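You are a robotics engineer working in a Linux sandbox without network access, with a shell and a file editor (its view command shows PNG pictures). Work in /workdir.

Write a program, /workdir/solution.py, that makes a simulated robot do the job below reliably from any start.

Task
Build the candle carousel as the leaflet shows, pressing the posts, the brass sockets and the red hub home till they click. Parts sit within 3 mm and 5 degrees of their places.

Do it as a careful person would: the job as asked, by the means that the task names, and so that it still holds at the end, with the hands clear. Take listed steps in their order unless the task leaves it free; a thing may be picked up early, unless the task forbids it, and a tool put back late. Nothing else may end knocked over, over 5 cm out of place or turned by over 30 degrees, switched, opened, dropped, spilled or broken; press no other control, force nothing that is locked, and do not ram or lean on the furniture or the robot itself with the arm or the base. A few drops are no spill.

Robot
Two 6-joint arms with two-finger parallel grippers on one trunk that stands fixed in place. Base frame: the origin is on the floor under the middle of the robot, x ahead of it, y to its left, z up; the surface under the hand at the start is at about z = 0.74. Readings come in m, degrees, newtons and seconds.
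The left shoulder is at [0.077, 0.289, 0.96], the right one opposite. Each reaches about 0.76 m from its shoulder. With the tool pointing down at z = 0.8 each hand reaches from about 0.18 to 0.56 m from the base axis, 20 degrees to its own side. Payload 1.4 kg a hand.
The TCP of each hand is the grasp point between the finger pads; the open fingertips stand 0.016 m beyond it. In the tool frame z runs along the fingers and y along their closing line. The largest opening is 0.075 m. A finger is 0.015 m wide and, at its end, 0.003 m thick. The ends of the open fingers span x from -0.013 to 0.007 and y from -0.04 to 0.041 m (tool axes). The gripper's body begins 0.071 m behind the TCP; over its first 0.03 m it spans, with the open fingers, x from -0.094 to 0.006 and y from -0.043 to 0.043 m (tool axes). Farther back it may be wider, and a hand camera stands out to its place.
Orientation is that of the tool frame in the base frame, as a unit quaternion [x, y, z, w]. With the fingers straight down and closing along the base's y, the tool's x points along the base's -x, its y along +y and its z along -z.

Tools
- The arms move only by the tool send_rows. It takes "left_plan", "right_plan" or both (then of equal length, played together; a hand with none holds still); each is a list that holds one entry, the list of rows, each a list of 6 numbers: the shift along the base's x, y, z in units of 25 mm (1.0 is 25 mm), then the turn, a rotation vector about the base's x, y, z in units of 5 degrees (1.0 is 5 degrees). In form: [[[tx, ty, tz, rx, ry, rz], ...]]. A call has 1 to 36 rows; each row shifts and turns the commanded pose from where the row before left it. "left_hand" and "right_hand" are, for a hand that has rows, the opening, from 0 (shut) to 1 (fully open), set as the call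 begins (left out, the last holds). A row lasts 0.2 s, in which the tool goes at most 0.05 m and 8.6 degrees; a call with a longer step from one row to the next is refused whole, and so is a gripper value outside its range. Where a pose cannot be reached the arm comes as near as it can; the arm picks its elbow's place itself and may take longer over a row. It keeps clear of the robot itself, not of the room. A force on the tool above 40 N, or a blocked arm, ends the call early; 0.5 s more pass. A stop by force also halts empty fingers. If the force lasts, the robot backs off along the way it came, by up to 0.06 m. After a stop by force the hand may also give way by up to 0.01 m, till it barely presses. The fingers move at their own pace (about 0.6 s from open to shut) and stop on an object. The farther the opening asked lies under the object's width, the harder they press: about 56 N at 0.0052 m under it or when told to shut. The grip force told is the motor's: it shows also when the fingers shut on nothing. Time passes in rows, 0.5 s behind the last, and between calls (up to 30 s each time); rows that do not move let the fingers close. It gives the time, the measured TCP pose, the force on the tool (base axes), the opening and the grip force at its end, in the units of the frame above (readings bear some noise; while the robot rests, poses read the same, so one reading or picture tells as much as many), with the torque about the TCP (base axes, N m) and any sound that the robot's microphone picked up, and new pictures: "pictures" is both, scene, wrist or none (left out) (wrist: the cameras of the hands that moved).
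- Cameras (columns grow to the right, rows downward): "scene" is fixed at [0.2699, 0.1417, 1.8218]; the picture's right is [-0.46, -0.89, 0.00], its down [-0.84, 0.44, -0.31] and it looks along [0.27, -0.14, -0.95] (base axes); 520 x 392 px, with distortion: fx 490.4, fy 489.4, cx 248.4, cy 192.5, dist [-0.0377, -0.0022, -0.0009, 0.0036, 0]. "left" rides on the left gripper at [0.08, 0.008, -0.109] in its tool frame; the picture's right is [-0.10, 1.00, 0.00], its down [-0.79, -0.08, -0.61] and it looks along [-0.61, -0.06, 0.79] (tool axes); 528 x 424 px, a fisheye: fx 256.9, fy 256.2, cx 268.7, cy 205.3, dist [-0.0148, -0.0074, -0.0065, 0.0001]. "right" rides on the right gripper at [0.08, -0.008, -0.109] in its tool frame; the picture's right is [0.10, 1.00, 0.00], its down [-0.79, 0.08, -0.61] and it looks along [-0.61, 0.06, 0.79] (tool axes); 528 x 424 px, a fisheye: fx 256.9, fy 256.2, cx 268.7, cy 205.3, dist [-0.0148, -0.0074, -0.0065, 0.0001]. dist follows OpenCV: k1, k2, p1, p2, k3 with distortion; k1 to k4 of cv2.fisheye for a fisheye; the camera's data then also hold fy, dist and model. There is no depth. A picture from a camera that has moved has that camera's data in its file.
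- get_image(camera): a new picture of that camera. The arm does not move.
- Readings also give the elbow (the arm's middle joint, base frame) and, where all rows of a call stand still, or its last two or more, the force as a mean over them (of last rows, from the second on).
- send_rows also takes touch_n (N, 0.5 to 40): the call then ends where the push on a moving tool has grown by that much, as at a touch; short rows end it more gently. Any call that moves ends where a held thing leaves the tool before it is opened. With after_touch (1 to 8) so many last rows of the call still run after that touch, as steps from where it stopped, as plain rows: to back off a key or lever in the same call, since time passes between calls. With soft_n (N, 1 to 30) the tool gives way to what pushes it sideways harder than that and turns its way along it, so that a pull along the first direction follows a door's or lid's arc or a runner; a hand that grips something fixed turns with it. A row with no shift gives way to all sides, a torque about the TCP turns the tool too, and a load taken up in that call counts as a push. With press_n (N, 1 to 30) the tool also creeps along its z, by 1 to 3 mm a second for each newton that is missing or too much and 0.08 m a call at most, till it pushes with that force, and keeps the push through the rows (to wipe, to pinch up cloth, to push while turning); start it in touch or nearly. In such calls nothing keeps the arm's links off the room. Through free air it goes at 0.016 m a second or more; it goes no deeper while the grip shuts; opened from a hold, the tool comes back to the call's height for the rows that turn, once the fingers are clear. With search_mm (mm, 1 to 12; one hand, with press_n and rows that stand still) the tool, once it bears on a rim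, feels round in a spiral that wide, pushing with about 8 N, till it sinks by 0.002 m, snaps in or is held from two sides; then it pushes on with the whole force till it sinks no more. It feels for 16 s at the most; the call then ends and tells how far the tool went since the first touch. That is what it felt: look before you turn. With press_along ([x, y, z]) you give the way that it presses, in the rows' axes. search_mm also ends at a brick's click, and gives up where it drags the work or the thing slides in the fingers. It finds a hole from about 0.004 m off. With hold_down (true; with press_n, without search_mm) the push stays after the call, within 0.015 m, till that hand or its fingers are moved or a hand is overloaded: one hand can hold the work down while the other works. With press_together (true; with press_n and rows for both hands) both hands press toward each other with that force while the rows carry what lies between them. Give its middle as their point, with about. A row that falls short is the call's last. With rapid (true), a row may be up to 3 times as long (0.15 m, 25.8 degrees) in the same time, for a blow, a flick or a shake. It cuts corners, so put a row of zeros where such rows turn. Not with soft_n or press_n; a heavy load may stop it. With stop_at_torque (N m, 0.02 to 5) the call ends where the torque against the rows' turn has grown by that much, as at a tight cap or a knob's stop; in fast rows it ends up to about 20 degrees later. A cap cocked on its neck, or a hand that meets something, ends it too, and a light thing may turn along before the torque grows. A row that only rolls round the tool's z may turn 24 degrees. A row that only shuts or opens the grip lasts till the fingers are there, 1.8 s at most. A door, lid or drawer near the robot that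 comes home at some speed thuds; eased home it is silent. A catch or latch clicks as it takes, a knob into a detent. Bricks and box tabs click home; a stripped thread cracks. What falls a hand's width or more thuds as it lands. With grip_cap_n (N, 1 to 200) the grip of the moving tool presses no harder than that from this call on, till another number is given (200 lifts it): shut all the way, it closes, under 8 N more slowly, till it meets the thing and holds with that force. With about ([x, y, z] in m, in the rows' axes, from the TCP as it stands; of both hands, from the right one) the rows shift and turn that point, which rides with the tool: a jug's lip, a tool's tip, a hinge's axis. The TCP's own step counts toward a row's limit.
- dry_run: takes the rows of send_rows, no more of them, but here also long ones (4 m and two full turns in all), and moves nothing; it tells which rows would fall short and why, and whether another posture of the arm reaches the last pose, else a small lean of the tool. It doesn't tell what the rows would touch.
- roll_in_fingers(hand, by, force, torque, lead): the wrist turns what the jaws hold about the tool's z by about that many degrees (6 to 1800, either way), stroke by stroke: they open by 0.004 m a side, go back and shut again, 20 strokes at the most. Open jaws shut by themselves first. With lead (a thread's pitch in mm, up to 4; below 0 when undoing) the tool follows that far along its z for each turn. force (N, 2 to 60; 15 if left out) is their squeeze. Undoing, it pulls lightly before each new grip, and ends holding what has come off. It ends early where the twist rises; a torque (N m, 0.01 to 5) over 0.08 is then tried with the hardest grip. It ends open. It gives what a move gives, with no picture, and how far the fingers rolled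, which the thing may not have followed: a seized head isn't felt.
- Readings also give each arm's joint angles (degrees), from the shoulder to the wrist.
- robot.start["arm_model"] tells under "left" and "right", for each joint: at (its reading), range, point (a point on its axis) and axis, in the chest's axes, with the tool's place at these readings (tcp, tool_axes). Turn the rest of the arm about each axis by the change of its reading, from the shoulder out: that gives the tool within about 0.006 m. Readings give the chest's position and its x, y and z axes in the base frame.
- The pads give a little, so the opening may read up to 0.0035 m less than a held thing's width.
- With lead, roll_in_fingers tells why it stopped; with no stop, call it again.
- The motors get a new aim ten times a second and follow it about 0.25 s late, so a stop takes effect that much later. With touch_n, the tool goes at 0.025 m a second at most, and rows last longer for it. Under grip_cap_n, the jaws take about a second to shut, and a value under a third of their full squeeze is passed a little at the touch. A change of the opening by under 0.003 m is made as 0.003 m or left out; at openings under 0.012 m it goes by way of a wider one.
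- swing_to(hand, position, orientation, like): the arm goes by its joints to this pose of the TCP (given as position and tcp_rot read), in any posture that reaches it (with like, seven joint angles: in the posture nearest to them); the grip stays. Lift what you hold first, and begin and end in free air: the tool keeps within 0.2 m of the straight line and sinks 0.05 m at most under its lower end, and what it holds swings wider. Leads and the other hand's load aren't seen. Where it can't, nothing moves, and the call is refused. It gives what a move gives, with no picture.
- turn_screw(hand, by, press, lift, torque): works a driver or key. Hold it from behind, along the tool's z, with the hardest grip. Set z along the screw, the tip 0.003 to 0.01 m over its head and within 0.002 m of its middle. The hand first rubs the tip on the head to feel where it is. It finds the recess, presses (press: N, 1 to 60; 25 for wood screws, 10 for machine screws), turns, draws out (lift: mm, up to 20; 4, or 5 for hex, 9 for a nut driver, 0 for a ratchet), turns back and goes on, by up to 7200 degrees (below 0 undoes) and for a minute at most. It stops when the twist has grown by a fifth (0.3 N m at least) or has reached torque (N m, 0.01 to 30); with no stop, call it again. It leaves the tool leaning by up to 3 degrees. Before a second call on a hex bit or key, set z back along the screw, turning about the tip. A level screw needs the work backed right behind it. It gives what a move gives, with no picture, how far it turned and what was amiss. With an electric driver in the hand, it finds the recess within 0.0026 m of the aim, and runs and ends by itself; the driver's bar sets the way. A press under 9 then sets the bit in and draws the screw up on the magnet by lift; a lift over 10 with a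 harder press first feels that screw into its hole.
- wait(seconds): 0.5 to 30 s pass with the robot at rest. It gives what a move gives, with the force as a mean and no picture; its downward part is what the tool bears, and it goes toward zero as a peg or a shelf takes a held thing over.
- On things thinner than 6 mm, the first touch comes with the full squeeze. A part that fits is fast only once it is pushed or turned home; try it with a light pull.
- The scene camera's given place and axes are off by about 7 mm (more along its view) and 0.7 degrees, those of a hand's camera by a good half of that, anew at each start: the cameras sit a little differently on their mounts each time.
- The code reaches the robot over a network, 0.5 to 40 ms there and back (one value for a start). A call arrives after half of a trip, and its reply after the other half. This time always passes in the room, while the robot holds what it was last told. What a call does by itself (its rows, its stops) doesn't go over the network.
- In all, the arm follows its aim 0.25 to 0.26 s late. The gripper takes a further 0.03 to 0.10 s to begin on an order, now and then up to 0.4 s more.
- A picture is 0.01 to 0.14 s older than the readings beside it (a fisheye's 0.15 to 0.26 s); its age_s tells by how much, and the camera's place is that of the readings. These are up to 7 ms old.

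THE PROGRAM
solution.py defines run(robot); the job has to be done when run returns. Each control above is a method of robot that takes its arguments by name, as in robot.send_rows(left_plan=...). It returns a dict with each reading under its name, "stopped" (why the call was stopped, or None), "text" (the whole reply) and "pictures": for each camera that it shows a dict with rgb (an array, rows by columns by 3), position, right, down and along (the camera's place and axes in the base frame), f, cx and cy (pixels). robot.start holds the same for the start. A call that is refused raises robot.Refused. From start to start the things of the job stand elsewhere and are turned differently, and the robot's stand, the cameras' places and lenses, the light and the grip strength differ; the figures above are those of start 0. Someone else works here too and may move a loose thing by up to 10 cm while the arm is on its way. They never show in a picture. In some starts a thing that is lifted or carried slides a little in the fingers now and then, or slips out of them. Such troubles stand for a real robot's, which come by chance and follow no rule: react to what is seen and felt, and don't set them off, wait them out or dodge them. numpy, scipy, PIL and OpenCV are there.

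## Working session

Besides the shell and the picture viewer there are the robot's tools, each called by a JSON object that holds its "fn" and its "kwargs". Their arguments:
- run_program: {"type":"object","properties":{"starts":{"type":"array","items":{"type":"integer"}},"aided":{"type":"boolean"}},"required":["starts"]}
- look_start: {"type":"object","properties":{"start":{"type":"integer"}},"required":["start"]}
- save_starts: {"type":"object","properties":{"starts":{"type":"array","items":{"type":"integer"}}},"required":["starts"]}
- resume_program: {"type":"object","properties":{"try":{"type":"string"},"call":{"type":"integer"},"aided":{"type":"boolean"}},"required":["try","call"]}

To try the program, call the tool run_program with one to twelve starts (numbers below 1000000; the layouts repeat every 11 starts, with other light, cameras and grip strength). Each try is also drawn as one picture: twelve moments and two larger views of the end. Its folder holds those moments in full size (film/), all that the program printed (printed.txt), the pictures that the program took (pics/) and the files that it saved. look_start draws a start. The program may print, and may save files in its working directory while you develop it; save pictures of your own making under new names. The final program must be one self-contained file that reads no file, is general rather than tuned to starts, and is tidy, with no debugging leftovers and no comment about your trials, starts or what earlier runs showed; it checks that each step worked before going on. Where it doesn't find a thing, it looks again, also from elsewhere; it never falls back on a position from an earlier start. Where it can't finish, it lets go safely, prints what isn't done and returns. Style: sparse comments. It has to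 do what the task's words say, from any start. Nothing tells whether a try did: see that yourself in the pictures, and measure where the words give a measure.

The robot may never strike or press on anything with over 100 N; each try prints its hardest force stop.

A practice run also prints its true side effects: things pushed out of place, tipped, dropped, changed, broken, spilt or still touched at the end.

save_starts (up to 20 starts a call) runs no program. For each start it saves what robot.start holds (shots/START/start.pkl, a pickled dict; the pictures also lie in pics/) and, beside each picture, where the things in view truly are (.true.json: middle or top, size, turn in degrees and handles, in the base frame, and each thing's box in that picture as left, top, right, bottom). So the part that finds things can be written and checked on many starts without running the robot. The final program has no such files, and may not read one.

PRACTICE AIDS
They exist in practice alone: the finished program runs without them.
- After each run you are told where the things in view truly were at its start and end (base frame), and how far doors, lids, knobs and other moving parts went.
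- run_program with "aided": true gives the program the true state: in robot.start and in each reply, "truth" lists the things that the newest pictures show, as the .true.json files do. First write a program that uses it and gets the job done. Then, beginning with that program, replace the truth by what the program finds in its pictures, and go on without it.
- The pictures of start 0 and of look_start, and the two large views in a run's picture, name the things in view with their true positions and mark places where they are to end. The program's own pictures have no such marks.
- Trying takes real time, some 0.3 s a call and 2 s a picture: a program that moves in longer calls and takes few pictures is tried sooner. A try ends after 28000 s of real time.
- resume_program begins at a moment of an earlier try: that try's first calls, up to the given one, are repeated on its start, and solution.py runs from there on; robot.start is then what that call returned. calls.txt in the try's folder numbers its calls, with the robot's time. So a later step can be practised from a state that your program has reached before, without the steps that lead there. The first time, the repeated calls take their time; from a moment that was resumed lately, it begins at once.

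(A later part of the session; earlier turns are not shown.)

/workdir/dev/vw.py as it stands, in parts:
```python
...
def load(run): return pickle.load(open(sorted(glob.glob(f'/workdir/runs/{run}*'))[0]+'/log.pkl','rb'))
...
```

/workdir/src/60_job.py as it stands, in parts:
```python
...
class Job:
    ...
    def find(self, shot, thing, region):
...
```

```bash
cd /workdir; sed -n 1,420p src/60_job.py
```

```text
# ---------------------------------------------------------------- the job

class Kind:
    """How a part is gripped and fitted; lengths in mm along the part's axis."""

    def __init__(self, side, width, grips, tip, gates, press=False, turns=None, lever=0):
        self.side, self.width, self.grips, self.tip = side, width * MM, grips, tip * MM
        self.gates, self.depth = np.array(gates) * MM, gates[0] * MM
        self.press, self.turns, self.lever = press, turns, lever * MM
        self.opening = min(self.width + 0.016, FULL_WIDTH)


KINDS = {
    'pin': Kind('right', 5, [(0, 0, 17, 0)], 0, [0]),
    'post': Kind('right', 15, [(0, 0, z, 0) for z in (75, 90)], -13.3, [13.3], press=True),
    'turntable': Kind('left', 7, [(0, 0, z, 0) for z in (80, 95, 110)], 0, [23]),
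    'tree': Kind('right', 23.8, [(0, 0, 14.5, 0)], -7.5, [7.5]),
    'bar': Kind('right', 26, [(0, y, 11.5, 90) for y in (-30, -15)], 0, [44, 16.2], turns=(0, 180), lever=78),
    'socket': Kind('right', 20.8, [(0, 0, 17.5, 0)], -10.6, [10.6], press=True),
    'candle': Kind('right', 14, [(0, 0, z, 0) for z in (40, 50)], 0, [15]),
    'hub': Kind('left', 58, [(0, 0, 13, 0)], 0, [16], press=True),
    'vane': Kind('left', 10, [(x, 0, 12, 0) for x in (14, 8)], -17, [17], turns=(0,), lever=15),
}
WORK_AREA = {'base': (0.3, 0.66, -0.22, 0.14), 'tray': (0.4, 0.7, -0.52, -0.18), 'rack': (0.18, 0.55, 0.08, 0.42),
             'turntable': (0.38, 0.72, 0.0, 0.36), 'hub': (0.36, 0.7, 0.12, 0.47), 'bar': (0.24, 0.56, -0.48, -0.1)}
SEARCH_TURNS = {'tray': np.arange(-42, 43, 3), 'rack': np.arange(-51, 52, 3), 'bar': np.arange(-90, 90, 5)}
BEST_PLACE = np.array([0.435, 0.0])
HOLE_PERIOD = {'base': 360, 'turntable': 120, 'hub': 60}
SLIDE = np.array([1.5 * MM, 0.25 * MM, 1.5 * MM, 0.6 * DEG, 2 * DEG, 0.6 * DEG])
U = np.array([1e3, 1e3, 1e3, 57.3, 57.3, 57.3])


def note(*words):
    pass


class Job:
    def __init__(self, robot):
        self.robot, world, shapes = robot, World(), kit_shapes()
        self.world, self.shares, self.done = world, {}, 0
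        self.arms = {side: Arm(world, side, robot) for side in ('left', 'right')}
        self.arms['left'].other, self.arms['right'].other = self.arms['right'], self.arms['left']
        scene = Body(world, 'camera', (), None, camera_pose(robot.start['pictures']['scene']), spread(6, 10, 0.7, 0.7))
        self.cameras = {'scene': scene, **{side: arm.camera for side, arm in self.arms.items()}}
        self.table = Body(world, 'table', (), None, pose((0.5, 0, TABLE)), spread(0, 1.5, 0.1, 0))
        self.fence = Body(world, 'fence', [box(None, (700, 900), (-700, 600), (740, 1020)),
                                           box(None, (400, 900), (-900, -545), (740, 835))])
        self.things = {kind: Body(world, kind, shapes[kind], self.table, sd=np.zeros(6)) for kind in WORK_AREA}
        for thing in self.things.values():
            thing.known = False
        self.base, self.turntable, self.hub = (self.things[k] for k in ('base', 'turntable', 'hub'))
        self.pin = Body(world, 'pin', shapes['pin'], self.base, place(z=26), np.zeros(6))
        self.stock = {kind: [Body(world, kind, shapes[kind], self.things['tray'], place(*p), spread(0.4, 0.3, 0.7, 0))
                             for p in places] for kind, places in TRAY_PLACES.items()}
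        self.stock['vane'] = [Body(world, 'vane', shapes['vane'], self.things['rack'], place(*p) @ pose(turn=(0, 2 * DEG, 0)),
                                   spread(0.4, 0.3, 0.7, 1)) for p in RACK_PLACES]

    # -------------------------------------------------------- looking

    def shot(self, name):
        return Shot(self.cameras[name], self.robot.get_image(camera=name)['pictures'][name])

    def fit(self, shot, bodies):
        """Matches a group. Gives the share of its outlines that was found (None if out of view) and each body's."""
        saved, shares, quality = self.world.save(), {}, None
        while bodies:
            result = shot.match(bodies)
            note('fit', shot, bodies, result)
            shares.update({b: share for b, (share, count) in zip(bodies, result) if count > 10})
            total = sum(count for _, count in result)
            if quality is None and total > 12:
                quality = sum(share * count for share, count in result) / total - 0.05 * max(shot.surprise - 6, 0)
            bad = [b for b in bodies if shares.get(b, 1) < 0.35]
            if total > 12 and quality >= 0.35 and not bad:
                break
            self.world.restore(saved)
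            if total <= 12 or quality < 0.35:
                break
            bodies = [b for b in bodies if b not in bad]
        return quality, shares

    def track(self, shot, thing):
        """Follows a thing, also if it has shifted. Gives the share of it that was seen, or None if it is out of view."""
        before = self.world.save()
        quality, shares = self.fit(shot, thing.group())
        if quality is not None and quality < 0.68:
            first = self.world.save()
            self.world.restore(before)
            if thing.parent is self.table:
                thing.loosen(spread(7, 0, 0, 3))
                if self.turntable.parent is thing:
                    self.turntable.loosen(spread(0, 0, 0, 8))
            else:
                self.slide(thing, np.array([3, 1, 3, 1, 4, 1]))
            second, second_shares = self.fit(shot, thing.group())
            if second is not None and second > max(quality + 0.1, 0.45):
                note('shifted', thing.kind, quality, second)
                quality, shares = second, second_shares
            else:
                self.world.restore(first)
        if quality is not None and quality < 0.45 and thing.parent is self.table:
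            x, y = thing.pose()[:2, 3]
            found = self.find(shot, thing, (x - 0.14, x + 0.14, y - 0.14, y + 0.14))
            if found:
                return found
        self.shares.update(shares)
        return quality

    def find(self, shot, thing, region):
        saved = self.world.save()
        for score, T in shot.candidates(thing, pose(UP * TABLE), region, SEARCH_TURNS.get(thing.kind, [0])):
            if score < 0.35:
                break
            if thing.known and thing.kind in HOLE_PERIOD:
                T[:3, :3] = thing.pose()[:3, :3]
            thing.put(self.table, self.level(T), spread(6, 0.2, 0.1, 4))
            if thing.kind in HOLE_PERIOD:
                shot.match([thing])
                turn, dark, _ = shot.best_turn(thing, HOLE_PERIOD[thing.kind])
                T = thing.pose() @ place(yaw=turn)
                self.world.restore(saved)
                note('holes', thing.kind, turn, dark)
                if dark < 0.4:
                    continue
                thing.put(self.table, self.level(T), spread(6, 0.2, 0.1, 4))
            quality, shares = self.fit(shot, thing.group())
            note('find', thing.kind, score, T[:3, 3], quality, list(shares.values()))
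            if (quality or 0) > 0.6 and shares.get(thing, 0) > 0.5 and min(shares.values()) > 0.2:
                self.shares.update(shares)
                return quality
            self.world.restore(saved)

    def level(self, T):
        """The pose on the table, in the table's frame, that lies under T."""
        T = inverse(self.table.pose()) @ T
        return pose((*T[:2, 3], 0), UP * heading(T[:3, 0]))

    def root(self, body):
        while body.parent is not self.table and body.parent not in self.arms.values():
            body = body.parent
        return body

    def slide(self, part, scale=1.0):
        """Allows for a held part's having slid between the pads."""
        part.loosen(SLIDE * scale, inverse(part.local()) @ pose(PAD))

    def look(self, name, *wanted):
        """Takes a picture and matches the wanted bodies in it; `shares` then tells how well each was seen."""
        shot, self.shares = self.shot(name), {}
        for root in dict.fromkeys(self.root(b) for b in wanted):
            before = root.pose()
            quality = self.track(shot, root)
            if root.parent is self.table and quality is not None:
                if quality < 0.35 or norm(root.pose()[:3, 3] - before[:3, 3]) > 0.02:
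                    raise Trouble(f'the {root.kind} is not where it was')
        return shot

    def survey(self):
        """Looks over the table from above until all that stands on it is known."""
        views = [('right', 0.33, -0.25, 10, 25), ('left', 0.33, 0.25, -10, 25), ('right', 0.43, -0.36, -10, 25),
                 ('left', 0.43, 0.27, 10, 25), ('right', 0.40, -0.13, 40, 15), ('left', 0.40, 0.14, -40, 15),
                 ('right', 0.28, -0.36, -25, 5), ('left', 0.27, 0.32, 25, 5)]
        for i, (side, x, y, yaw, pitch) in enumerate(views):
            arm = self.arms[side]
            if i == 0:
                self.park(arm.other)
            arm.travel(arm.posture(shifted(tool_turn(yaw * DEG, pitch * DEG), (x, y, 0.96)))[0])
            shot, self.shares = self.shot(side), {}
            things = [t for t in self.things.values() if t.parent is self.table]
            for thing in sorted(things, key=lambda t: not t.known):
                if thing.known:
                    self.track(shot, thing)
                elif np.mean(WORK_AREA[thing.kind][2:]) * y > -0.02:
                    self.find(shot, thing, WORK_AREA[thing.kind])
            if i == 4:
                self.park(arm)
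            if i >= 5 and all(t.known for t in things):
                return
        raise Trouble('not found: ' + ', '.join(t.kind for t in self.things.values() if not t.known))

    def park(self, arm):
        way = 1 if arm.side == 'left' else -1
        q = arm.posture(shifted(tool_turn(way * 0.5, 0.1), (0.24, way * 0.43, 0.98)))[0]
        if np.abs(q - arm.true_joints()).max() > 0.1:
            arm.travel(q)

    def watch(self, arm, marks, part, postures):
        """Sets the idle arm's camera to see the marks across the working camera's line of sight.

        It keeps clear of the working arm's coming postures, the last of which is the one to be watched."""
        n, middle, worker, mount = 2500, marks.mean(0), arm.other, arm.camera.local()
        T = tool_turn(heading(middle - arm.chain.points[0]) + RANDOM.uniform(-1.3, 1.3, n), RANDOM.uniform(0.1, 1.35, n))
        ray = unit(np.c_[RANDOM.uniform(-0.55, 0.1, n), RANDOM.uniform(-0.9, 0.9, n), np.ones(n)])
        T[:, :3, 3] = middle - (T[:, :3, :3] @ (mount[:3, 3] + ray * RANDOM.uniform(0.15, 0.34, (n, 1)))[..., None])[..., 0]
        T[0] = arm.pose()
        eyes = (T @ mount)[:, :3, 3]
        sight = unit(middle - eyes)
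        own_sight = unit(middle - (worker.chain.forward(postures[-1])[0] @ worker.camera.local())[:3, 3])
        merit = norm(np.cross(sight, own_sight), axis=1) / (norm(middle - eyes, axis=1) + 0.1)
        uv, seen = project(self.robot.start['pictures'][arm.side], apply(inverse(T @ mount), marks))
        merit *= ramp(-sight[:, 2], 0.05, 0.3) * ramp(-sight[:, 2], 0.95, 0.5) * seen.all(1)
        merit *= ramp(norm(uv.mean(1) - [265, 190], axis=1), 330, 120) * ramp(uv[..., 1].min(1), 20, 70)
        merit[0] *= 1.25
        order = np.argsort(-merit)[:1200]
        q, room = arm.posture(T[order])
        order, q = order[room > 6 * DEG][:400], q[room > 6 * DEG][:400]
        now = worker.q
        for posture in postures:
            worker.q = posture - worker.error(posture)
            free = arm.clearance(q, FULL_WIDTH, cap=0.04) > np.where(order, 0.036, 0.031) if len(q) else []
            order, q = order[free], q[free]
        arm.known = part.known = False
        hidden = np.array([trace(self.world, worker.camera, eyes[i], marks)[0].mean() for i in order[:60]])
        arm.known = part.known = True
        worker.q = now
        merit = merit[order[:60]] * (1 - hidden) ** 2
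        note('watch', merit.max() if len(merit) else None, len(q), len(merit) and order[merit.argmax()])
        for i in np.argsort(-merit)[:3]:
            try:
                if order[i]:
                    arm.travel(q[i])
                return True
            except NoWay:
                pass
        self.park(arm)
        return False

    # -------------------------------------------------------- planning

    def grips(self, kind):
        """Tool poses in the part's frame, and how much each is preferred."""
        best = 28 if KINDS[kind].press else 38
        options = [(place(*at) @ tool_turn(0.0, pitch * DEG) @ pose(-PAD), -0.06 * abs(pitch - best) - 0.5 * i)
                   for i, at in enumerate(KINDS[kind].grips) for pitch in range(24, 62, 4)]
        return np.array([g for g, _ in options]), np.array([p for _, p in options]) * MM

    def rate(self, arm, part, at, grips, ignore, rise, turns=None):
        """For each grip, the best of the part's equal turns at a pose: its merit and the part's pose."""
        kind = KINDS[part.kind]
        bearing = heading(at[:3, 3] - arm.chain.points[0]) - heading(at[:3, 0])
        turns = np.array(turns or kind.turns or bearing / DEG + np.arange(-60, 61, 10))
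        spots = np.array([at @ place(yaw=t) for t in turns])
        tools = spots[None] @ grips[:, None]
        q, room = arm.posture(tools.reshape(-1, 4, 4))
        high, high_room = arm.posture(shifted(tools.reshape(-1, 4, 4), UP * rise))
        room = np.minimum(room, high_room)
        if kind.press:
            room = np.minimum(room, 72 * DEG - q[:, 3])
        merit, k = np.full(len(q), -1.0), np.flatnonzero(room > 3 * DEG)
        if len(k):
            gaps = [arm.room(q[k] + (high[k] - q[k]) * t, kind.opening, [part, self.fence, *ignore], cap=0.016) for t in (0, 0.5, 1)]
            merit[k] = (np.min(gaps, 0) + 0.3 * np.mean(gaps, 0) - 0.005 * ramp(room[k], 12 * DEG, 3 * DEG)
                        - 0.003 * np.abs(q[k, 4] - np.pi / 2) - 0.008 * ramp(high[k, 2], 60 * DEG, 20 * DEG))
        merit = merit.reshape(len(grips), -1)
        outer = [s.distance(apply(inverse(grips), np.vstack([p.balls[:, :3] for p in part.solids if p.hides]))).min(1)
                 for s in arm.solids]
        return np.minimum(merit.max(1), np.min(outer, 0) + 0.005), spots[merit.argmax(1)]

    def plan(self, arm, part, host, seat):
        """The grip, in the part's frame, that leaves most room both where the part is and where it goes."""
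        kind = KINDS[part.kind]
        grips, liking = self.grips(part.kind)
        taking, spots = self.rate(arm, part, part.pose(), grips, [], 0.03)
        fitting, _ = self.rate(arm, part, host.pose() @ seat, grips, [], kind.depth + 0.015)
        i = (np.minimum(taking, fitting) + 0.2 * (taking + fitting) + liking).argmax()
        note('plan', part.kind, i, taking[i] * 1000, fitting[i] * 1000)
        if min(taking[i], fitting[i]) < -4 * MM:
            raise Trouble(f'there is no room to fit the {part.kind}')
        return inverse(part.pose()) @ spots[i] @ grips[i]

    def aim(self, arm, part, host, seat):
        """The seat, turned to suit the grip that the hand has."""
        grip = inverse(part.local())
        along = heading(grip[:3, 2]) / DEG if KINDS[part.kind].turns is None else 0
        merit, spots = self.rate(arm, part, host.pose() @ seat, (place(yaw=-along) @ grip)[None], [], KINDS[part.kind].depth + 0.015)
        note('aim', merit * 1000)
        if merit[0] < -5 * MM:
            raise Trouble(f'the {part.kind} cannot be fitted from this grip')
        return inverse(host.pose()) @ spots[0] @ place(yaw=-along)

    # -------------------------------------------------------- handling

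    def postures(self, arm, poses):
        q, room = arm.posture(np.array(poses))
        if room.min() < 0:
            raise Trouble(f'the {arm.side} arm cannot reach that far')
        return q

    def approach(self, arm, poses):
        """Travels to the first of these tool poses, with the other arm clear of them all."""
        q = self.postures(arm, poses)
        if arm.crowded(q):
            self.park(arm.other)
        try:
            arm.travel(q[0])
        except NoWay:
            self.park(arm.other)
            arm.travel(q[0])

    def grasp(self, arm, part, grip):
        kind, home = KINDS[part.kind], self.root(part)

        def above(height, back=0.0):
            T = part.pose() @ grip
            return shifted(T, UP * height - back * T[:3, 2])

        arm.set_width(kind.opening)
        self.approach(arm, [above(0.035, 0.02), above(0.02), above(0)])
        self.look(arm.side, part)
        arm.line(above(0.022))
        self.look(arm.side, part)
        arm.settle(above(0.02), PAD, np.array([1, 1, 0.2, 0.05, 0.05, 0.05]), 2 * MM)
        arm.line(above(0.001), 0.03)
        self.look(arm.side, part)
        arm.settle(above(0), PAD, np.array([1, 1, 0.7, 0.04, 0.04, 0.04]), 1 * MM)
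        note('grip miss', arm.miss(above(0), PAD) * U)
        held = inverse(arm.pose()) @ part.pose()
        arm.set_width(0)
        note('width', arm.width, arm.reply[arm.side + '_grasp_force'])
        if abs(arm.width - kind.width) > 4 * MM:
            raise Trouble(f'the {part.kind} was not gripped')
        # The pads centre the part and square it to themselves.
        spot = apply(grip, PAD)
        across = held[1, :3] * [1, 1, 0] if kind.turns is None else grip[:3, 1]
        square = pose(turn=np.cross(held[:3, :3] @ unit(across), [0, 1, 0])) @ held
        part.put(arm, shifted(square, apply(held, spot) * [1, 0, 1] - apply(square, spot)), spread(0, 0, 0, 3 * (part.kind in HOLE_PERIOD)))
        self.slide(part)
        if home is not part:
            home.loosen(spread(2, 0, 0, 1))

    def draw_vane(self, arm, part):
        """Eases a vane's peg out of the rack. A drooping vane jams there, so its blade is raised first."""
        rack, start, peg = self.things['rack'], arm.pose(), part.pose() @ place(z=-8)
        for tilt in (3, 4.5, 2, 3.5, 5.5):
            upright = peg @ pose(turn=(0, -tilt * DEG, 0)) @ inverse(peg) @ start
            arm.line(shifted(upright, UP * MM), 0.01, free=False)
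            arm.line(shifted(upright, UP * 0.013), 0.015, free=False)
            saved, spot = self.world.save(), apply(inverse(rack.pose()), peg[:3, 3])
            rack.loosen(spread(3, 4, 2, 2))
            self.fit(self.shot(arm.side), rack.group())
            rise = apply(rack.pose(), spot)[2] - peg[2, 3]
            self.world.restore(saved)
            note('drawn', tilt, rise * 1000, arm.miss(upright, PAD) * U)
            if rise < 4 * MM:
                return
            arm.line(start, 0.015, free=False)
        raise Trouble('the vane sticks in the rack')

    def lift(self, arm, part):
        height = arm.pose()[2, 3] + 0.032
        if part.kind == 'vane':
            self.draw_vane(arm, part)
        arm.line(shifted(arm.pose(), UP * (height - arm.pose()[2, 3])), 0.03, free=False)
        self.look(arm.side, part)
        note('in hand', self.world.x[part.k] * U, self.shares.get(part))

    def jostle(self, host, amount=1.0):
        """Allows for the carousel's having been touched."""
        self.base.loosen(spread(1, 0, 0, 0.5) * amount)
        if host.rides_on(self.turntable):
            self.turntable.loosen(spread(0.2, 0, 0.4, 3) * amount)

    def insert(self, arm, part, host, seat):
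        kind = KINDS[part.kind]
        weights = np.array([1, 1, 0, 0.015, 0.015, kind.lever])

        def goal(height):
            return shifted(host.pose() @ seat, UP * height) @ inverse(part.local())

        def tip():
            return apply(part.local(), UP * kind.tip)

        def miss(height):
            return arm.miss(goal(height), tip())

        def look(both):
            self.world.focus = apply(host.pose() @ seat, UP * (kind.tip + kind.depth + 0.005))
            self.look(arm.side, host, part)
            if both and watched:
                if part.parent is arm:
                    self.slide(part, 0.4)
                self.look(arm.other.side, host, part)

        def hover(gate, height):
            back = arm.fall(tip())[:3] * [1, 1, 0] * min(height, 8 * MM)
            arm.line(shifted(goal(gate + height), -back), 0.03, free=miss(gate)[2] < -2 * MM)

        def line_up(gate, bias):
            for i in range(5):
                look(both=i % 2 == 0)
                off = miss(gate - 0.7 * MM)
                aside = norm((off + arm.fall(tip()) * off[2] + np.r_[bias, 0, 0, 0]) * weights)
                note('hover', off * U, aside * 1000)
                if aside > 5 * MM or norm(off[3:5]) > 2.5 * DEG or not 1.5 * MM < -off[2] < 10 * MM:
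                    hover(gate, 13 * MM)
                    hover(gate, 5 * MM)
                    continue
                arm.settle(shifted(goal(gate - 0.7 * MM), bias), tip(), weights, 0.45 * MM, falling=True)
                if aside < 1.1 * MM:
                    break
            off = miss(gate)
            return -0.012 < off[2] < 0 and norm((off + arm.fall(tip()) * off[2])[:2]) < 3.5 * MM

        def enter(gate):
            off = miss(gate)
            note('aligned', (off + arm.fall(tip()) * (off[2] - 0.7 * MM)) * U, off[2] * 1000)
            arm.dip(tip(), (4.5 if gate == kind.gates[-1] else 9) * MM - miss(gate)[2])
            note('dip', miss(gate) * U)
            if miss(gate)[2] < 3 * MM:
                arm.wiggle(tip())
                note('wiggle', miss(gate) * U)
            for force in (19, 27) if kind.press else (8,):
                if (1 if force > 20 else 0) * MM < miss(gate)[2] < 3.5 * MM and not arm.clicked:
                    arm.push(tip(), force)
                    note('pushed', miss(gate) * U)
            self.jostle(host)
            return arm.clicked or miss(gate)[2] > 3.5 * MM

        way = [goal(kind.depth + 0.015), goal(0), goal(max(kind.depth + 0.015, 0.032)), goal(kind.depth + 0.005)]
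        mouth = apply(host.pose() @ seat, UP * (kind.tip + kind.depth))
```

```bash
cd /workdir; sed -n '421,$p' src/60_job.py; cat dev/wrap.py; cat dev/mk.sh dev/n.sh
```

```text
        marks = mouth + np.array([(0, 0, 2), (0, 0, 6), (12, 0, 8), (-12, 0, 8), (0, 12, 8), (0, -12, 8)]) * MM
        watched = self.watch(arm.other, marks, part, self.postures(arm, way))
        self.approach(arm, way[:1])
        self.slide(part, 0.5)
        look(both=False)
        arm.clicked = False
        for gate in kind.gates:
            for attempt in range(9):
                hover(gate, 5 * MM)
                bias = (0.5 + 0.15 * attempt) * MM * (attempt > 1) * np.array([np.cos(2.4 * attempt), np.sin(2.4 * attempt), 0])
                if line_up(gate, bias) and enter(gate):
                    break
                self.slide(part, 0.4)
                arm.line(shifted(arm.pose(), UP * max(miss(gate)[2] + 0.012, 0)), 0.03, free=False)
            else:
                raise Trouble(f'the {part.kind} does not go in')
        if not arm.clicked:
            arm.line(goal(-1.5 * MM), 0.015, free=False)
        note('down', miss(0) * U)
        if kind.press:
            arm.clicked or any(arm.push(tip(), force) for force in (19, 25, 30, 35))
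        elif miss(0)[2] < -1 * MM:
            arm.wiggle(tip())
        note('seated', miss(0) * U, self.world.x[part.k] * U)
        arm.set_width(kind.opening)
        part.put(host, seat, spread(0.5, 3, 2, 0 if part.kind not in HOLE_PERIOD and not kind.turns else 4))
        self.jostle(host, 2)
        arm.line(shifted(arm.pose(), UP * 0.032), 0.04)
        look(both=True)
        note('placed', part.kind, self.world.x[part.k] * U, self.shares.get(part), part.pose()[:3, 3] * 1000)

    def fit_part(self, part, host, holes):
        arm = self.arms[KINDS[part.kind].side]
        seat = self.present(arm, host, holes) if len(holes) > 1 else place(*holes[0])
        for attempt in range(4):
            try:
                if part.parent is not arm:
                    self.grasp(arm, part, self.plan(arm, part, host, seat))
                    self.lift(arm, part)
                return self.insert(arm, part, host, self.aim(arm, part, host, seat))
            except Trouble as trouble:
                note('TROUBLE', trouble)
                if 'left the tool' in str(trouble):
                    self.shot('scene'), self.robot.wait(seconds=2), self.shot(arm.side), self.shot('scene')
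                    raise
                if part.parent is host:
                    return
                arm.line(shifted(arm.pose(), UP * 0.025), 0.04, free=False)
        raise Trouble('gave up')

    def draw_base(self):
        """Slides the base, by its pin or by a post, to where both arms reach all of it well."""
        base, arm, here = self.base, self.arms['right'], self.base.pose()[:3, 3]
        offsets = np.stack(np.meshgrid(*[np.linspace(-0.08, 0.08, 17)] * 2), -1).reshape(-1, 2)
        shifts = np.c_[BEST_PLACE + offsets - here[:2], np.zeros(len(offsets))]
        track = here + UP * 0.01 + np.linspace(0, 1, 9)[:, None, None] * shifts
        gaps = np.min([s.distance(apply(inverse(b.pose()), track)) for b in self.world.bodies
                       if b.present() and b.rides_on(self.table) and not b.rides_on(base) for s in b.solids if s.hides], 0)
        gaps -= base.solids[0].radius
        cost = norm(offsets, axis=1) + 2 * np.maximum(0.045 - gaps[-1], 0) + (gaps.min(0) < min(gaps[0, 0] - MM, 0.012))
        shift = shifts[cost.argmin()]
        if norm(shift) < 0.025 or cost.min() > 1:
            return
        posts = [p for p in self.stock['post'] if p.parent is base]
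        handle = min(posts, key=lambda p: p.pose()[1, 3]) if self.turntable.parent is base else self.pin
        seat, kind = handle.local(), KINDS[handle.kind]
        self.grasp(arm, handle, self.plan(arm, handle, self.table, inverse(self.table.pose()) @ shifted(handle.pose(), shift)))
        arm.line(shifted(arm.pose(), shift), 0.03, free=False, force=2 * unit(shift))
        arm.send(arm.idle(arm.q)[None])
        base.put(self.table, self.level(shifted(base.pose(), handle.pose()[:3, 3] - (base.pose() @ seat)[:3, 3])), spread(4, 0.2, 0.1, 4))
        note('drawn base', shift * 1000, (base.pose()[:3, 3] - here) * 1000, handle.pose()[:3, 3] * 1000)
        handle.put(base, seat, spread(0.2, 0.2, 0.3, 0))
        arm.set_width(kind.opening)
        arm.line(shifted(arm.pose(), UP * 0.032), 0.04)
        self.look(arm.side, base)
        note('base now', self.world.x[base.k] * U, base.pose()[:3, 3] * 1000)

    def spin(self, arm, host, turn, ideal):
        """Turns the turntable by up to `turn`, with the open fingers either side of a tree or a vane."""
        rotor, handles = self.turntable, [b for b in host.group() if b.parent is host and b.kind in ('tree', 'vane')]
        if not handles:
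            return False
        kind, opening = KINDS[handles[0].kind], KINDS[handles[0].kind].width + (0.009 if host is rotor else 0.016)
        spots = np.array([apply(h.pose() @ place(*kind.grips[0]), UP * 3 * MM) for h in handles]) - host.pose()[:3, 3]
        lag = np.sign(turn) * (0.7 * (opening - kind.width) + 2 * MM) / norm(spots[0, :2])
        angles = np.linspace(0, turn + lag, int(abs(turn + lag) / (6 * DEG)) + 2)
        which, pitch, share = (a.ravel() for a in np.meshgrid(range(len(handles)), np.arange(40, 62, 5) * DEG, (0.3, 0.5, 0.7)))

        def tools(angle, k):
            spot = apply(pose(turn=UP * angle), spots[which[k]])
            yaw = ideal + np.pi * (host is rotor) + share[k] * (wrap(heading(spots[which[k]].T) - ideal) + angle)
            return shifted(tool_turn(yaw, pitch[k]), host.pose()[:3, 3] + spot) @ pose(-PAD)

        alive, least, nominal, reached = np.arange(len(which)), np.ones(len(which)), rotor.nominal, 0
        for angle in angles:
            rotor.nominal = nominal @ pose(turn=UP * angle)
            q, room = arm.posture(np.concatenate([tools(angle, alive), shifted(tools(angle, alive), UP * 0.025)]))
            gaps = np.where(room > 4 * DEG, arm.room(q, opening, [self.fence], cap=0.01), -1).reshape(2, -1).min(0)
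            if gaps.max() < 2 * MM:
                break
            least[alive] = np.minimum(least[alive], gaps)
            alive, reached = alive[gaps >= 2 * MM], angle
        rotor.nominal = nominal
        note('spin', turn / DEG, reached / DEG, lag / DEG, least[alive].max() * 1000)
        if abs(reached) < abs(lag) + 12 * DEG:
            return False
        k = alive[[(least[alive] + 0.002 * share[alive]).argmax()]]
        self.park(arm.other)
        arm.set_width(opening)
        self.approach(arm, [shifted(tools(t * reached, k)[0], UP * h) for h in (0.025, 0) for t in (0, 0.3, 0.7, 1)])
        self.look(arm.side, host)
        spots = np.array([apply(h.pose() @ place(*kind.grips[0]), UP * 3 * MM) for h in handles]) - host.pose()[:3, 3]
        arm.settle(shifted(tools(0, k)[0], UP * 0.025), PAD, np.array([1, 1, 0.2, 0.05, 0.05, 0.05]), 1.5 * MM)
        arm.line(tools(0, k)[0], 0.03)
        arm.glide(np.concatenate([tools(reached * t, k) for t in eased(abs(reached) / (25 * DEG))]))
        arm.line(tools(reached - 0.7 * lag, k)[0], 0.02)
        rotor.put(rotor.parent, rotor.local() @ pose(turn=UP * (reached - lag)), spread(0.3, 0.3, 0.5, 7))
        self.jostle(host)
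        arm.line(shifted(arm.pose(), UP * 0.028), 0.04)
        self.look(arm.side, host)
        note('spun', self.world.x[rotor.k] * U)
        return True

    def present(self, arm, host, holes):
        """Turns one of the empty holes to where the arm reaches it well, and gives its seat."""
        middle = host.pose()[:3, 3]
        if host is self.turntable:
            ideal, slack = heading(self.base.pose()[:3, 0]) + 175 * DEG, 35 * DEG
        else:
            ideal, slack = heading(middle - arm.chain.points[0]) - 8 * DEG, 15 * DEG
        seats = [place(*h) for h in holes]
        seats = [s for s in seats if all(norm(b.local()[:3, 3] - s[:3, 3]) > 8 * MM for b in host.group() if b.parent is host)]
        for attempt in range(4):
            turns = np.array([wrap(ideal - heading(host.pose()[:3, :3] @ (s[:3, 3] * [1, 1, 0]))) for s in seats])
            i = (np.abs(turns) - 0.3 * turns * (np.abs(turns) > 60 * DEG - 20 * DEG * (host is self.hub))).argmin()
            note('present', turns / DEG)
            if abs(turns[i]) < slack or attempt == 3 or not self.spin(arm, host, turns[i], ideal):
                return seats[i]

    def steps(self):
        """The leaflet: each part, what it goes on, and the places open to it."""
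        stock, base = self.stock, self.base
        return [*[(part, base, [hole]) for part, hole in zip(stock['post'][::-1], POST_HOLES)],
                (self.turntable, base, [(0, 0, 27.2)]),
                *[(part, self.turntable, TREE_HOLES) for part in stock['tree']],
                (self.things['bar'], base, [(0, 0, 152.8)]),
                *[(part, base, [hole]) for part, hole in zip(stock['socket'], SOCKET_HOLES)],
                *[(part, socket, [(0, 0, 4.3)]) for part, socket in zip(stock['candle'], stock['socket'])],
                (self.hub, self.turntable, [(0, 0, 153.5)]),
                *[(part, self.hub, VANE_HOLES) for part in stock['vane']]]

    def build(self):
        if not self.done:
            self.survey()
            for _ in range(3):
                try:
                    self.draw_base()
                    break
                except Trouble as trouble:
                    note('TROUBLE', trouble)
        for part, host, holes in self.steps()[self.done:]:
            self.fit_part(part, host, holes)
            self.done += 1
        for arm in self.arms.values():
            self.park(arm)


def run(robot):
    Job(robot).build()




# ---- development wrapper
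import sys as _sys, pickle as _pk, time as _tm, os as _os, traceback as _tb, base64 as _b64
_KEYS = ('stopped', 'text', 'taken', 'truth', 'pictures', 'clock', 'wall')
class _Rec:
    def __init__(s, robot, start):
        s.r = robot; s.start = start; s.Refused = robot.Refused; s.log = [('start', {}, start)]; s.n = 0
    def __getattr__(s, name):
        def f(**k):
            r = getattr(s.r, name)(**k); s.n += 1; r['wall'] = _tm.time()
            s.log.append((name, k, {a: ({c: {x: y for x, y in p.items() if x != 'rgb'} for c, p in b.items()} if a == 'pictures' else b) for a, b in r.items() if a != 'text' or r.get('stopped') or 'reach' in b}))
            if r.get('stopped') or any(k not in _KEYS and not k.startswith(('left', 'right', 'chest')) for k in r): note('REPLY', r.get('stopped'), {k: v for k, v in r.items() if k not in _KEYS and not k.startswith(('left', 'right', 'chest'))})
            return r
        return f
_T0 = _tm.time(); _LOG = []; _SNAP = []; _STATE = []; _CK = {}
def _f(v):
    if isinstance(v, (float, np.floating)): return '%.3g' % v
    if isinstance(v, (list, tuple)): return '[' + ' '.join(_f(a) for a in v) + ']'
    if isinstance(v, np.ndarray): return '[' + ' '.join('%.1f' % a if abs(v).max() > 1.5 else '%.2f' % a for a in v.ravel()) + ']'
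    return str(v)
def note(*w):
    if w[0] == 'fit':
        _, shot, bodies, res = w
        if sum(c for s, c in res) < 1: return
        cam = shot.camera.parent.side if shot.camera.parent else 'scene'
        w = ['  fit', cam, ' '.join('%s:%.2f/%d' % (b.kind[:4], s, c) for b, (s, c) in zip(bodies, res) if c > 0), 's%.1f' % getattr(shot, 'surprise', 0)]
        if hasattr(shot, 'last'):
            o, wt, seen, fit = shot.last; _SNAP.append((REC.n, cam, w[2], (o['uv'] + o['normal'] * fit[:, None]).astype('f2'), wt.astype('f2'), o['plain']))
    _LOG.append('%d %s' % (REC.n, ' '.join(_f(a) for a in w))); open('live.txt', 'a').write(_LOG[-1] + '\n')
def _state(W):
    return [(None if b.parent is None else W.bodies.index(b.parent), b.nominal, b.known) for b in W.bodies]
_match = Shot.match
def _m(s, bodies):
    W = s.world; first = not _STATE or _STATE[-1][0] != REC.n
    _STATE.append((REC.n, W.bodies.index(s.camera), [W.bodies.index(b) for b in bodies], W.x.copy(), W.P.astype('f4') if first else None,
                   _state(W), [(b.q, b.play, b.width) for b in W.bodies if b.kind == 'hand'], s.camera.balance, W.focus))
    out = _match(s, bodies); _STATE[-1] += (W.x.copy(),)
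    return out
Shot.match = _m
_ARM = ('q', 'play', 'width', 'breakaway', 'command', 'doubt')
_fit_part = Job.fit_part
def _fp(job, *a):
    W = job.world
    _CK[REC.n] = dict(n=REC.n, x=W.x.copy(), P=W.P.copy(), bodies=_state(W), done=job.done, arms={s: {k: np.copy(getattr(m, k)) if k != 'width' else m.width for k in _ARM} for s, m in job.arms.items()},
                      balance={c: getattr(b, 'balance', None) for c, b in job.cameras.items()}, rnd=RANDOM.bit_generator.state)
    note('STEP', job.done, a[0].kind, 'cpu %.0f wall %.0f' % (_tm.process_time(), _tm.time() - _T0))
    return _fit_part(job, *a)
Job.fit_part = _fp
_init = Job.__init__
def _i(job, robot):
    _init(job, robot)
    if RESUME:
        c, W = RESUME[1], job.world; W.x, W.P, job.done = c['x'], c['P'], c['done']; RANDOM.bit_generator.state = c['rnd']
        for b, (p, nom, kn) in zip(W.bodies, c['bodies']): b.parent, b.nominal, b.known = None if p is None else W.bodies[p], nom, kn
        for s, m in job.arms.items():
            m.__dict__.update(c['arms'][s])
            for f, sg in zip(m.fingers, (-1, 1)): f.nominal = pose((0, sg * m.width / 2, 0))
        for n, b in c['balance'].items():
            if b is not None: job.cameras[n].balance = b
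Job.__init__ = _i
RESUME = _pk.loads(_b64.b64decode(RESUME)) if 'RESUME' in globals() else None
_run = run
def run(robot):
    global REC
    REC = _Rec(robot, RESUME[0] if RESUME else robot.start); np.set_printoptions(precision=2, suppress=True, linewidth=190)
    if RESUME: REC.n = RESUME[1]['n']; REC.log += [('', {}, {})] * REC.n
    try: _run(REC)
    except Exception: print(' < '.join(f.name for f in _tb.extract_tb(_sys.exc_info()[2])[::-1][:5]), _tb.format_exc().strip().split('\n')[-1]); open('tb.txt', 'w').write(_tb.format_exc())
    finally:
        for n, v in dict(log=REC.log, snap=_SNAP, state=_STATE, ck=_CK).items(): _pk.dump(v, open(n + '.pkl', 'wb'))
        open('notes.txt', 'w').write('\n'.join(_LOG) + '\n'); print('cpu %.0f calls %d' % (_tm.process_time(), REC.n))
cd /workdir; cat src/[1-9]*.py $@ dev/wrap.py > solution.py; python3 -c "import solution"
# n.sh run [from] [to]: compact notes
f=$(ls -d /workdir/runs/$1* | head -1)/notes.txt
awk -v a=${2:-0} -v b=${3:-99999} '$1>=a && $1<=b' $f | grep -v -E "  fit|route|REPLY None|holes" 
```

```bash
cd /workdir/dev; ls ../runs | tail -12; ls ../runs/023_start31*; grep -n "STEP" ../runs/023_start31*/notes.txt | tail -3; sh n.sh 023_start31 | awk '/STEP 9/{f=1} f' | cut -c1-170 | head -70
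```

```text
022_start4
023_start31
023_start32
023_start33
023_start34
023_start35
023_start36
023_start37
023_start38
023_start39
023_start40
023_start41
calls.txt
ck.pkl
film
film.png
live.txt
log.pkl
notes.txt
pics
printed.txt
snap.pkl
solution.py
state.pkl
tb.txt
329:324 STEP 7 socket cpu 69 wall 692
363:363 STEP 8 socket cpu 76 wall 775
407:400 STEP 9 socket cpu 84 wall 890
400 STEP 9 socket cpu 84 wall 890
400 plan socket 6 9.93 8.66
417 grip miss [-1.9 0.3 -6.6 -1.4 1.2 -1.6]
419 width 0.0192 59
421 in hand [-0.3 -0.7 0.2 -1.8 0.5 0.0] 0.816
421 aim [15.0]
421 watch 2.63 40 835
423 TROUBLE the right arm stopped: out of reach
424 aim [15.0]
424 watch 3.04 35 0
429 hover [-3.8 -2.9 -6.8 0.5 1.2 0.7] 1.33
433 hover [-2.6 -2.9 -5.5 0.5 1.1 0.9] 1.03
435 aligned [-0.06 0.14 0.70 1.11 0.43 1.33] -4.58
436 dip [-0.1 0.5 2.4 1.2 0.4 1.4]
437 wiggle [-0.9 1.7 3.8 1.6 0.6 1.7]
438 down [-1.5 1.1 -4.6 0.8 1.1 0.2]
439 TROUBLE the right arm stopped: out of reach
440 aim [15.1]
440 watch 3.08 21 0
441 TROUBLE the right arm stopped: out of reach
442 aim [15.1]
442 watch 3.09 27 0
443 TROUBLE the right arm stopped: out of reach
```

```bash
cd /workdir/dev; for r in 33 34 36 38 39 40; do echo == $r; sh n.sh 023_start$r | grep -E "base now" ; sh n.sh 023_start$r | awk '/STEP 9/{f=1} f' | grep -E "plan|aim|TROUBLE|watch|REPLY" | cut -c1-170 | head -12; done; echo; sh n.sh 023_start37 | grep -E "base now|plan|aim|TROUBLE"
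```

```text
== 33
34 base now [-0.9 -1.7 0.1 -0.0 0.1 -6.2] [426.3 -74.8 740.0]
447 plan socket 6 10.2 7.87
463 aim [7.4]
463 watch 1.49 3 976
487 TROUBLE the right arm stopped: out of reach
488 aim [6.6]
488 watch 2.06 9 0
491 TROUBLE the right arm stopped: out of reach
492 aim [8.5]
492 watch 2.15 7 0
493 TROUBLE the right arm stopped: out of reach
494 aim [8.5]
494 watch 2.17 11 0
== 34
34 base now [-0.7 -0.4 0.1 -0.0 0.1 -2.7] [437.4 -36.9 740.6]
411 plan socket 5 9.58 8.44
425 TROUBLE the socket was not gripped
426 plan socket 5 9.85 8.45
445 aim [8.2]
445 watch 2.51 10 375
455 TROUBLE the right arm stopped: out of reach
456 aim [8.4]
456 watch 3.12 8 0
457 TROUBLE the right arm stopped: out of reach
458 aim [8.4]
458 watch 3.12 20 0
508 TROUBLE the right arm stopped: out of reach
== 36
31 base now [-1.0 -2.2 0.1 -0.1 0.2 -3.0] [428.0 -28.5 740.3]
433 plan socket 5 9.36 8.43
452 aim [6.9]
452 watch 2.61 18 1811
469 TROUBLE the right arm stopped: out of reach
470 aim [6.1]
470 watch 2.58 17 0
471 TROUBLE the right arm stopped: out of reach
472 aim [6.1]
472 watch 2.53 19 0
486 TROUBLE the right arm stopped: out of reach
487 aim [6.8]
487 watch 2.43 15 2299
== 38
34 base now [-1.15 0.24 0.01 -0.06 0.05 -1.40] [452.0 -26.9 738.4]
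414 plan socket 6 10.3 9.12
428 aim [10.3]
428 watch 2.65 35 791
444 REPLY stopped in row 11 (right hand): the arm was blocked; the commanded pose is now the measured one {'stops so far': 1, 'stopped in row 11 (right hand)': 'the arm w
445 TROUBLE the right arm stopped: out of reach
446 aim [10.2]
446 watch 3.3 21 0
447 TROUBLE the right arm stopped: out of reach
448 aim [10.2]
448 watch 3.3 29 0
450 TROUBLE the right arm stopped: out of reach
451 aim [10.2]
== 39
33 base now [-0.7 -1.7 0.1 -0.0 0.1 -3.7] [439.2 -31.5 740.8]
433 plan socket 5 9.95 9.07
455 aim [7.3]
455 watch 2.55 24 2284
472 REPLY stopped in row 10 (right hand): the arm was blocked; the commanded pose is now the measured one {'stops so far': 1, 'stopped in row 10 (right hand)': 'the arm w
474 TROUBLE the right arm stopped: out of reach
475 aim [7.6]
475 watch 3.21 21 0
478 TROUBLE the right arm stopped: out of reach
479 aim [7.1]
479 watch 3.22 25 0
480 TROUBLE the right arm stopped: out of reach
481 aim [7.1]
== 40
34 base now [-1.5 -0.6 0.1 -0.0 0.1 -4.8] [441.3 -20.5 740.8]
394 plan socket 5 9.52 8.49
409 aim [5.7]
409 watch 2.6 21 0
421 TROUBLE the right arm stopped: out of reach
422 aim [5.2]
422 watch 2.74 21 1891
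424 TROUBLE the right arm stopped: out of reach
425 aim [5.2]
425 watch 2.51 22 1386
437 TROUBLE the right arm stopped: out of reach
438 aim [5.3]
438 watch 3.18 29 0

14 plan pin 9 11 14.6
34 base now [-1.4 -0.6 0.1 -0.0 0.1 -2.5] [440.8 -10.1 740.4]
34 plan post 15 20.1 20.8
50 aim [20.8]
68 plan post 2 20.8 20.8
85 aim [20.8]
112 plan turntable 14 20.8 20.8
129 aim [20.8]
151 plan tree 6 5.74 4.74
167 aim [3.7]
202 plan tree 8 6.41 3.22
217 aim [3.3]
245 plan tree 8 6.46 3.12
265 aim [2.9]
282 plan bar 0 5.12 18.5
297 aim [18.4]
325 plan socket 3 10.3 8.14
341 aim [7.7]
363 plan socket 9 10.7 10.3
377 aim [11.7]
403 plan socket 5 9.95 8.92
419 aim [8.3]
436 plan candle 14 20.8 19.1
449 aim [19.0]
501 plan candle 19 20.8 20.7
515 aim [20.3]
535 plan candle 16 20.8 20.4
548 aim [20.1]
566 plan hub 1 6.74 20.8
588 aim [20.8]
615 plan vane 3 6.37 9.67
641 aim [8.6]
672 plan vane 2 5.05 6.85
690 aim [4.4]
730 plan vane 2 3.29 6.88
748 aim [4.9]
780 plan vane 2 2.92 6.48
798 aim [5.0]
828 plan vane 2 3.32 6.23
844 aim [6.7]
893 plan vane 2 3.92 6.09
911 aim [4.8]
```

```bash
cd /workdir/dev; cat > t21.py <<'E'
import sys,pickle,glob,numpy as np
np.set_printoptions(precision=3,suppress=True,linewidth=200)
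for r in sys.argv[1:]:
    d=glob.glob('/workdir/runs/'+r+'*')[0]
    log=pickle.load(open(d+'/log.pkl','rb'))
    c=0
    for i,(n,k,rep) in enumerate(log):
        if 'text' in rep and i>0 and 'out of reach' in rep['text']:
            t=rep['text']; j=t.find('out of reach')
            s='right' if 'right_plan' in k else 'left'
            print(r,i,repr(t[max(0,j-100):j+330]))
            print('   ',np.array(rep[s+'_joint angles']),np.array(rep[s+'_position']), np.array(k[s+'_plan'][0]).sum(0))
            c+=1
            if c>=2: break
E
python3 t21.py 023_start31 023_start33 023_start34 023_start36 023_start40 023_start35 023_start32
```

```text
023_start31 423 "angles: [33.7, 1.0, 0.0, 148.4, -0.3, 113.5, 28.0]\nright_elbow: [0.0798, -0.286, 1.2238]\nright hand out of reach, approached as far as the arm can: row 15 (row 15: the arm would meet the robot's body; short by 0.003 m and 0.0 degrees)\nright joints allow a turn about the tool's z of: [90.0, -160.0]\nchest position: [-0.0002, -0.0, 0.9599]\nchest axes: [[1.0, 0.0, 0.0], [0.0, 1.0, 0.0], [0.0, 0.0, 1.0]]\nstops so far: 2"
    [ 33.7   1.    0.  148.4  -0.3 113.5  28. ] [ 0.326 -0.18   0.822] [-10.503  11.499  -0.533  -0.386   1.864   2.309]
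023_start31 439 "les: [42.5, 22.4, 0.0, 139.4, -21.4, 118.5, 28.5]\nright_elbow: [0.1489, -0.2189, 1.2039]\nright hand out of reach, approached as far as the arm can: row 8 (row 8: the arm would meet the robot's body; short by 0.012 m and 2.0 degrees)\nright joints allow a turn about the tool's z of: [90.0, -120.0]\nchest position: [-0.0003, -0.0, 0.9599]\nchest axes: [[1.0, 0.0, 0.0001], [0.0, 1.0, 0.0], [-0.0001, 0.0, 1.0]]\nstops so far: 2"
    [ 42.5  22.4   0.  139.4 -21.4 118.5  28.5] [ 0.375 -0.094  0.788] [ 0.231  0.134  0.667 -0.054 -0.48  -0.239]
023_start33 487 "gles: [43.3, 23.6, 0.0, 135.8, -0.2, 134.3, 61.7]\nright_elbow: [0.1512, -0.2141, 1.2019]\nright hand out of reach, approached as far as the arm can: row 6 (row 6: the arm would meet the robot's body; short by 0.013 m and 3.0 degrees)\nright joints allow a turn about the tool's z of: [50.0, 0.0]\nchest position: [-0.0001, -0.0, 0.9602]\nchest axes: [[1.0, 0.0, 0.0001], [0.0, 1.0, 0.0], [-0.0001, 0.0, 1.0]]\nheard: snap"
    [ 43.3  23.6   0.  135.8  -0.2 134.3  61.7] [ 0.359 -0.14   0.781] [ 0.14   0.159  0.583 -0.102 -0.019  0.187]
023_start33 491 " angles: [42.1, 19.9, 0.0, 135.9, 6.7, 126.6, 62.0]\nright_elbow: [0.141, -0.226, 1.2081]\nright hand out of reach, approached as far as the arm can: row 2 (row 2: the arm would meet the robot's body; short by 0.031 m and 5.0 degrees)\nright joints allow a turn about the tool's z of: [50.0, 0.0]\nchest position: [0.0, -0.0, 0.9602]\nchest axes: [[1.0, 0.0, 0.0], [0.0, 1.0, -0.0001], [0.0, 0.0001, 1.0]]"
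    [ 42.1  19.9   0.  135.9   6.7 126.6  62. ] [ 0.339 -0.139  0.783] [-1.146  0.03  -0.62  -1.548 -1.178 -1.015]
023_start34 455 "ngles: [45.4, 22.2, 0.0, 134.9, -11.1, 126.0, 38.6]\nright_elbow: [0.144, -0.215, 1.2039]\nright hand out of reach, approached as far as the arm can: row 8 (row 8: the arm would meet the robot's body; short by 0.012 m and 2.0 degrees)\nright joints allow a turn about the tool's z of: [80.0, -140.0]\nchest position: [0.0, 0.0, 0.96]\nchest axes: [[1.0, 0.0, 0.0], [0.0, 1.0, -0.0001], [0.0, 0.0001, 1.0]]"
    [ 45.4  22.2   0.  134.9 -11.1 126.   38.6] [ 0.372 -0.091  0.797] [ 0.048  0.029  0.089  0.063 -0.073 -0.012]
023_start34 457 "ngles: [45.4, 17.6, 0.0, 135.5, 5.5, 122.3, 38.6]\nright_elbow: [0.1301, -0.2289, 1.2121]\nright hand out of reach, approached as far as the arm can: row 1 (row 1: the arm would meet the robot's body; short by 0.024 m and 5.0 degrees)\nright joints allow a turn about the tool's z of: [80.0, -170.0]\nchest position: [0.0, -0.0001, 0.96]\nchest axes: [[1.0, 0.0, 0.0], [0.0, 1.0, 0.0], [0.0, 0.0, 1.0]]"
    [ 45.4  17.6   0.  135.5   5.5 122.3  38.6] [ 0.328 -0.121  0.794] [-1.371 -0.364  1.461 -0.542  1.044  0.149]
023_start36 469 "ngles: [40.7, 20.9, 0.0, 137.9, -15.7, 114.0, 29.4]\nright_elbow: [0.147, -0.225, 1.2069]\nright hand out of reach, approached as far as the arm can: row 7 (row 7: the arm would meet the robot's body; short by 0.006 m and 1.0 degrees)\nright joints allow a turn about the tool's z of: [0.0, -160.0]\nchest position: [-0.0001, -0.0, 0.9601]\nchest axes: [[1.0, 0.0, 0.0], [0.0, 1.0, -0.0001], [0.0, 0.0001, 1.0]]"
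    [ 40.7  20.9   0.  137.9 -15.7 114.   29.4] [ 0.371 -0.095  0.789] [ 0.051  0.034  0.077  0.059 -0.06  -0.007]
023_start36 471 "angles: [40.8, 16.3, 0.0, 138.4, 2.9, 111.3, 29.7]\nright_elbow: [0.1309, -0.2389, 1.213]\nright hand out of reach, approached as far as the arm can: row 1 (row 1: the arm would meet the robot's body; short by 0.021 m and 5.0 degrees)\nright joints allow a turn about the tool's z of: [0.0, -30.0]\nchest position: [-0.0001, -0.0, 0.9601]\nchest axes: [[1.0, 0.0, 0.0], [0.0, 1.0, 0.0], [0.0, 0.0, 1.0]]"
    [ 40.8  16.3   0.  138.4   2.9 111.3  29.7] [ 0.32  -0.129  0.784] [-2.05  -1.147  0.464 -1.33   2.021  0.021]
023_start40 276 "ngles: [55.1, 8.8, 0.0, 140.9, -12.3, 124.3, 31.2]\nright_elbow: [0.094, -0.2511, 1.2209]\nright hand out of reach, approached as far as the arm can: row 4 (row 4: the arm would meet the robot's body; short by 0.006 m and 0.0 degrees)\nright joints allow a turn about the tool's z of: [0.0, -160.0]\nchest position: [-0.0002, -0.0, 0.9603]\nchest axes: [[1.0, 0.0, 0.0], [0.0, 1.0, 0.0], [0.0, 0.0, 1.0]]"
    [ 55.1   8.8   0.  140.9 -12.3 124.3  31.2] [ 0.327 -0.048  0.849] [-4.302 -2.686  0.857 -0.053  0.174 -0.482]
023_start40 421 "gles: [41.7, 22.6, 0.0, 135.5, -12.6, 113.7, 28.1]\nright_elbow: [0.1512, -0.2189, 1.204]\nright hand out of reach, approached as far as the arm can: row 7 (row 7: the arm would meet the robot's body; short by 0.009 m and 2.0 degrees)\nright joints allow a turn about the tool's z of: [0.0, -160.0]\nchest position: [-0.0002, -0.0, 0.9603]\nchest axes: [[1.0, 0.0, 0.0], [0.0, 1.0, 0.0], [0.0, 0.0, 1.0]]"
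    [ 41.7  22.6   0.  135.5 -12.6 113.7  28.1] [ 0.367 -0.09   0.783] [ 0.065  0.013  0.072  0.057 -0.067 -0.026]
023_start35 229 "ngles: [60.0, 31.3, 0.0, 102.0, 46.6, 133.4, 70.9]\nright_elbow: [0.1391, -0.1639, 1.186]\nright hand out of reach, approached as far as the arm can: row 9 (row 9: the arm would meet the robot's body; short by 0.005 m and 1.0 degrees)\nright joints allow a turn about the tool's z of: [40.0, -200.0]\nchest position: [-0.0001, 0.0001, 0.9599]\nchest axes: [[1.0, 0.0, 0.0], [0.0, 1.0, 0.0], [0.0, 0.0, 1.0]]"
    [ 60.   31.3   0.  102.   46.6 133.4  70.9] [ 0.314 -0.028  0.838] [-5.649 -2.17   2.462 -6.286  1.927 -6.172]
```

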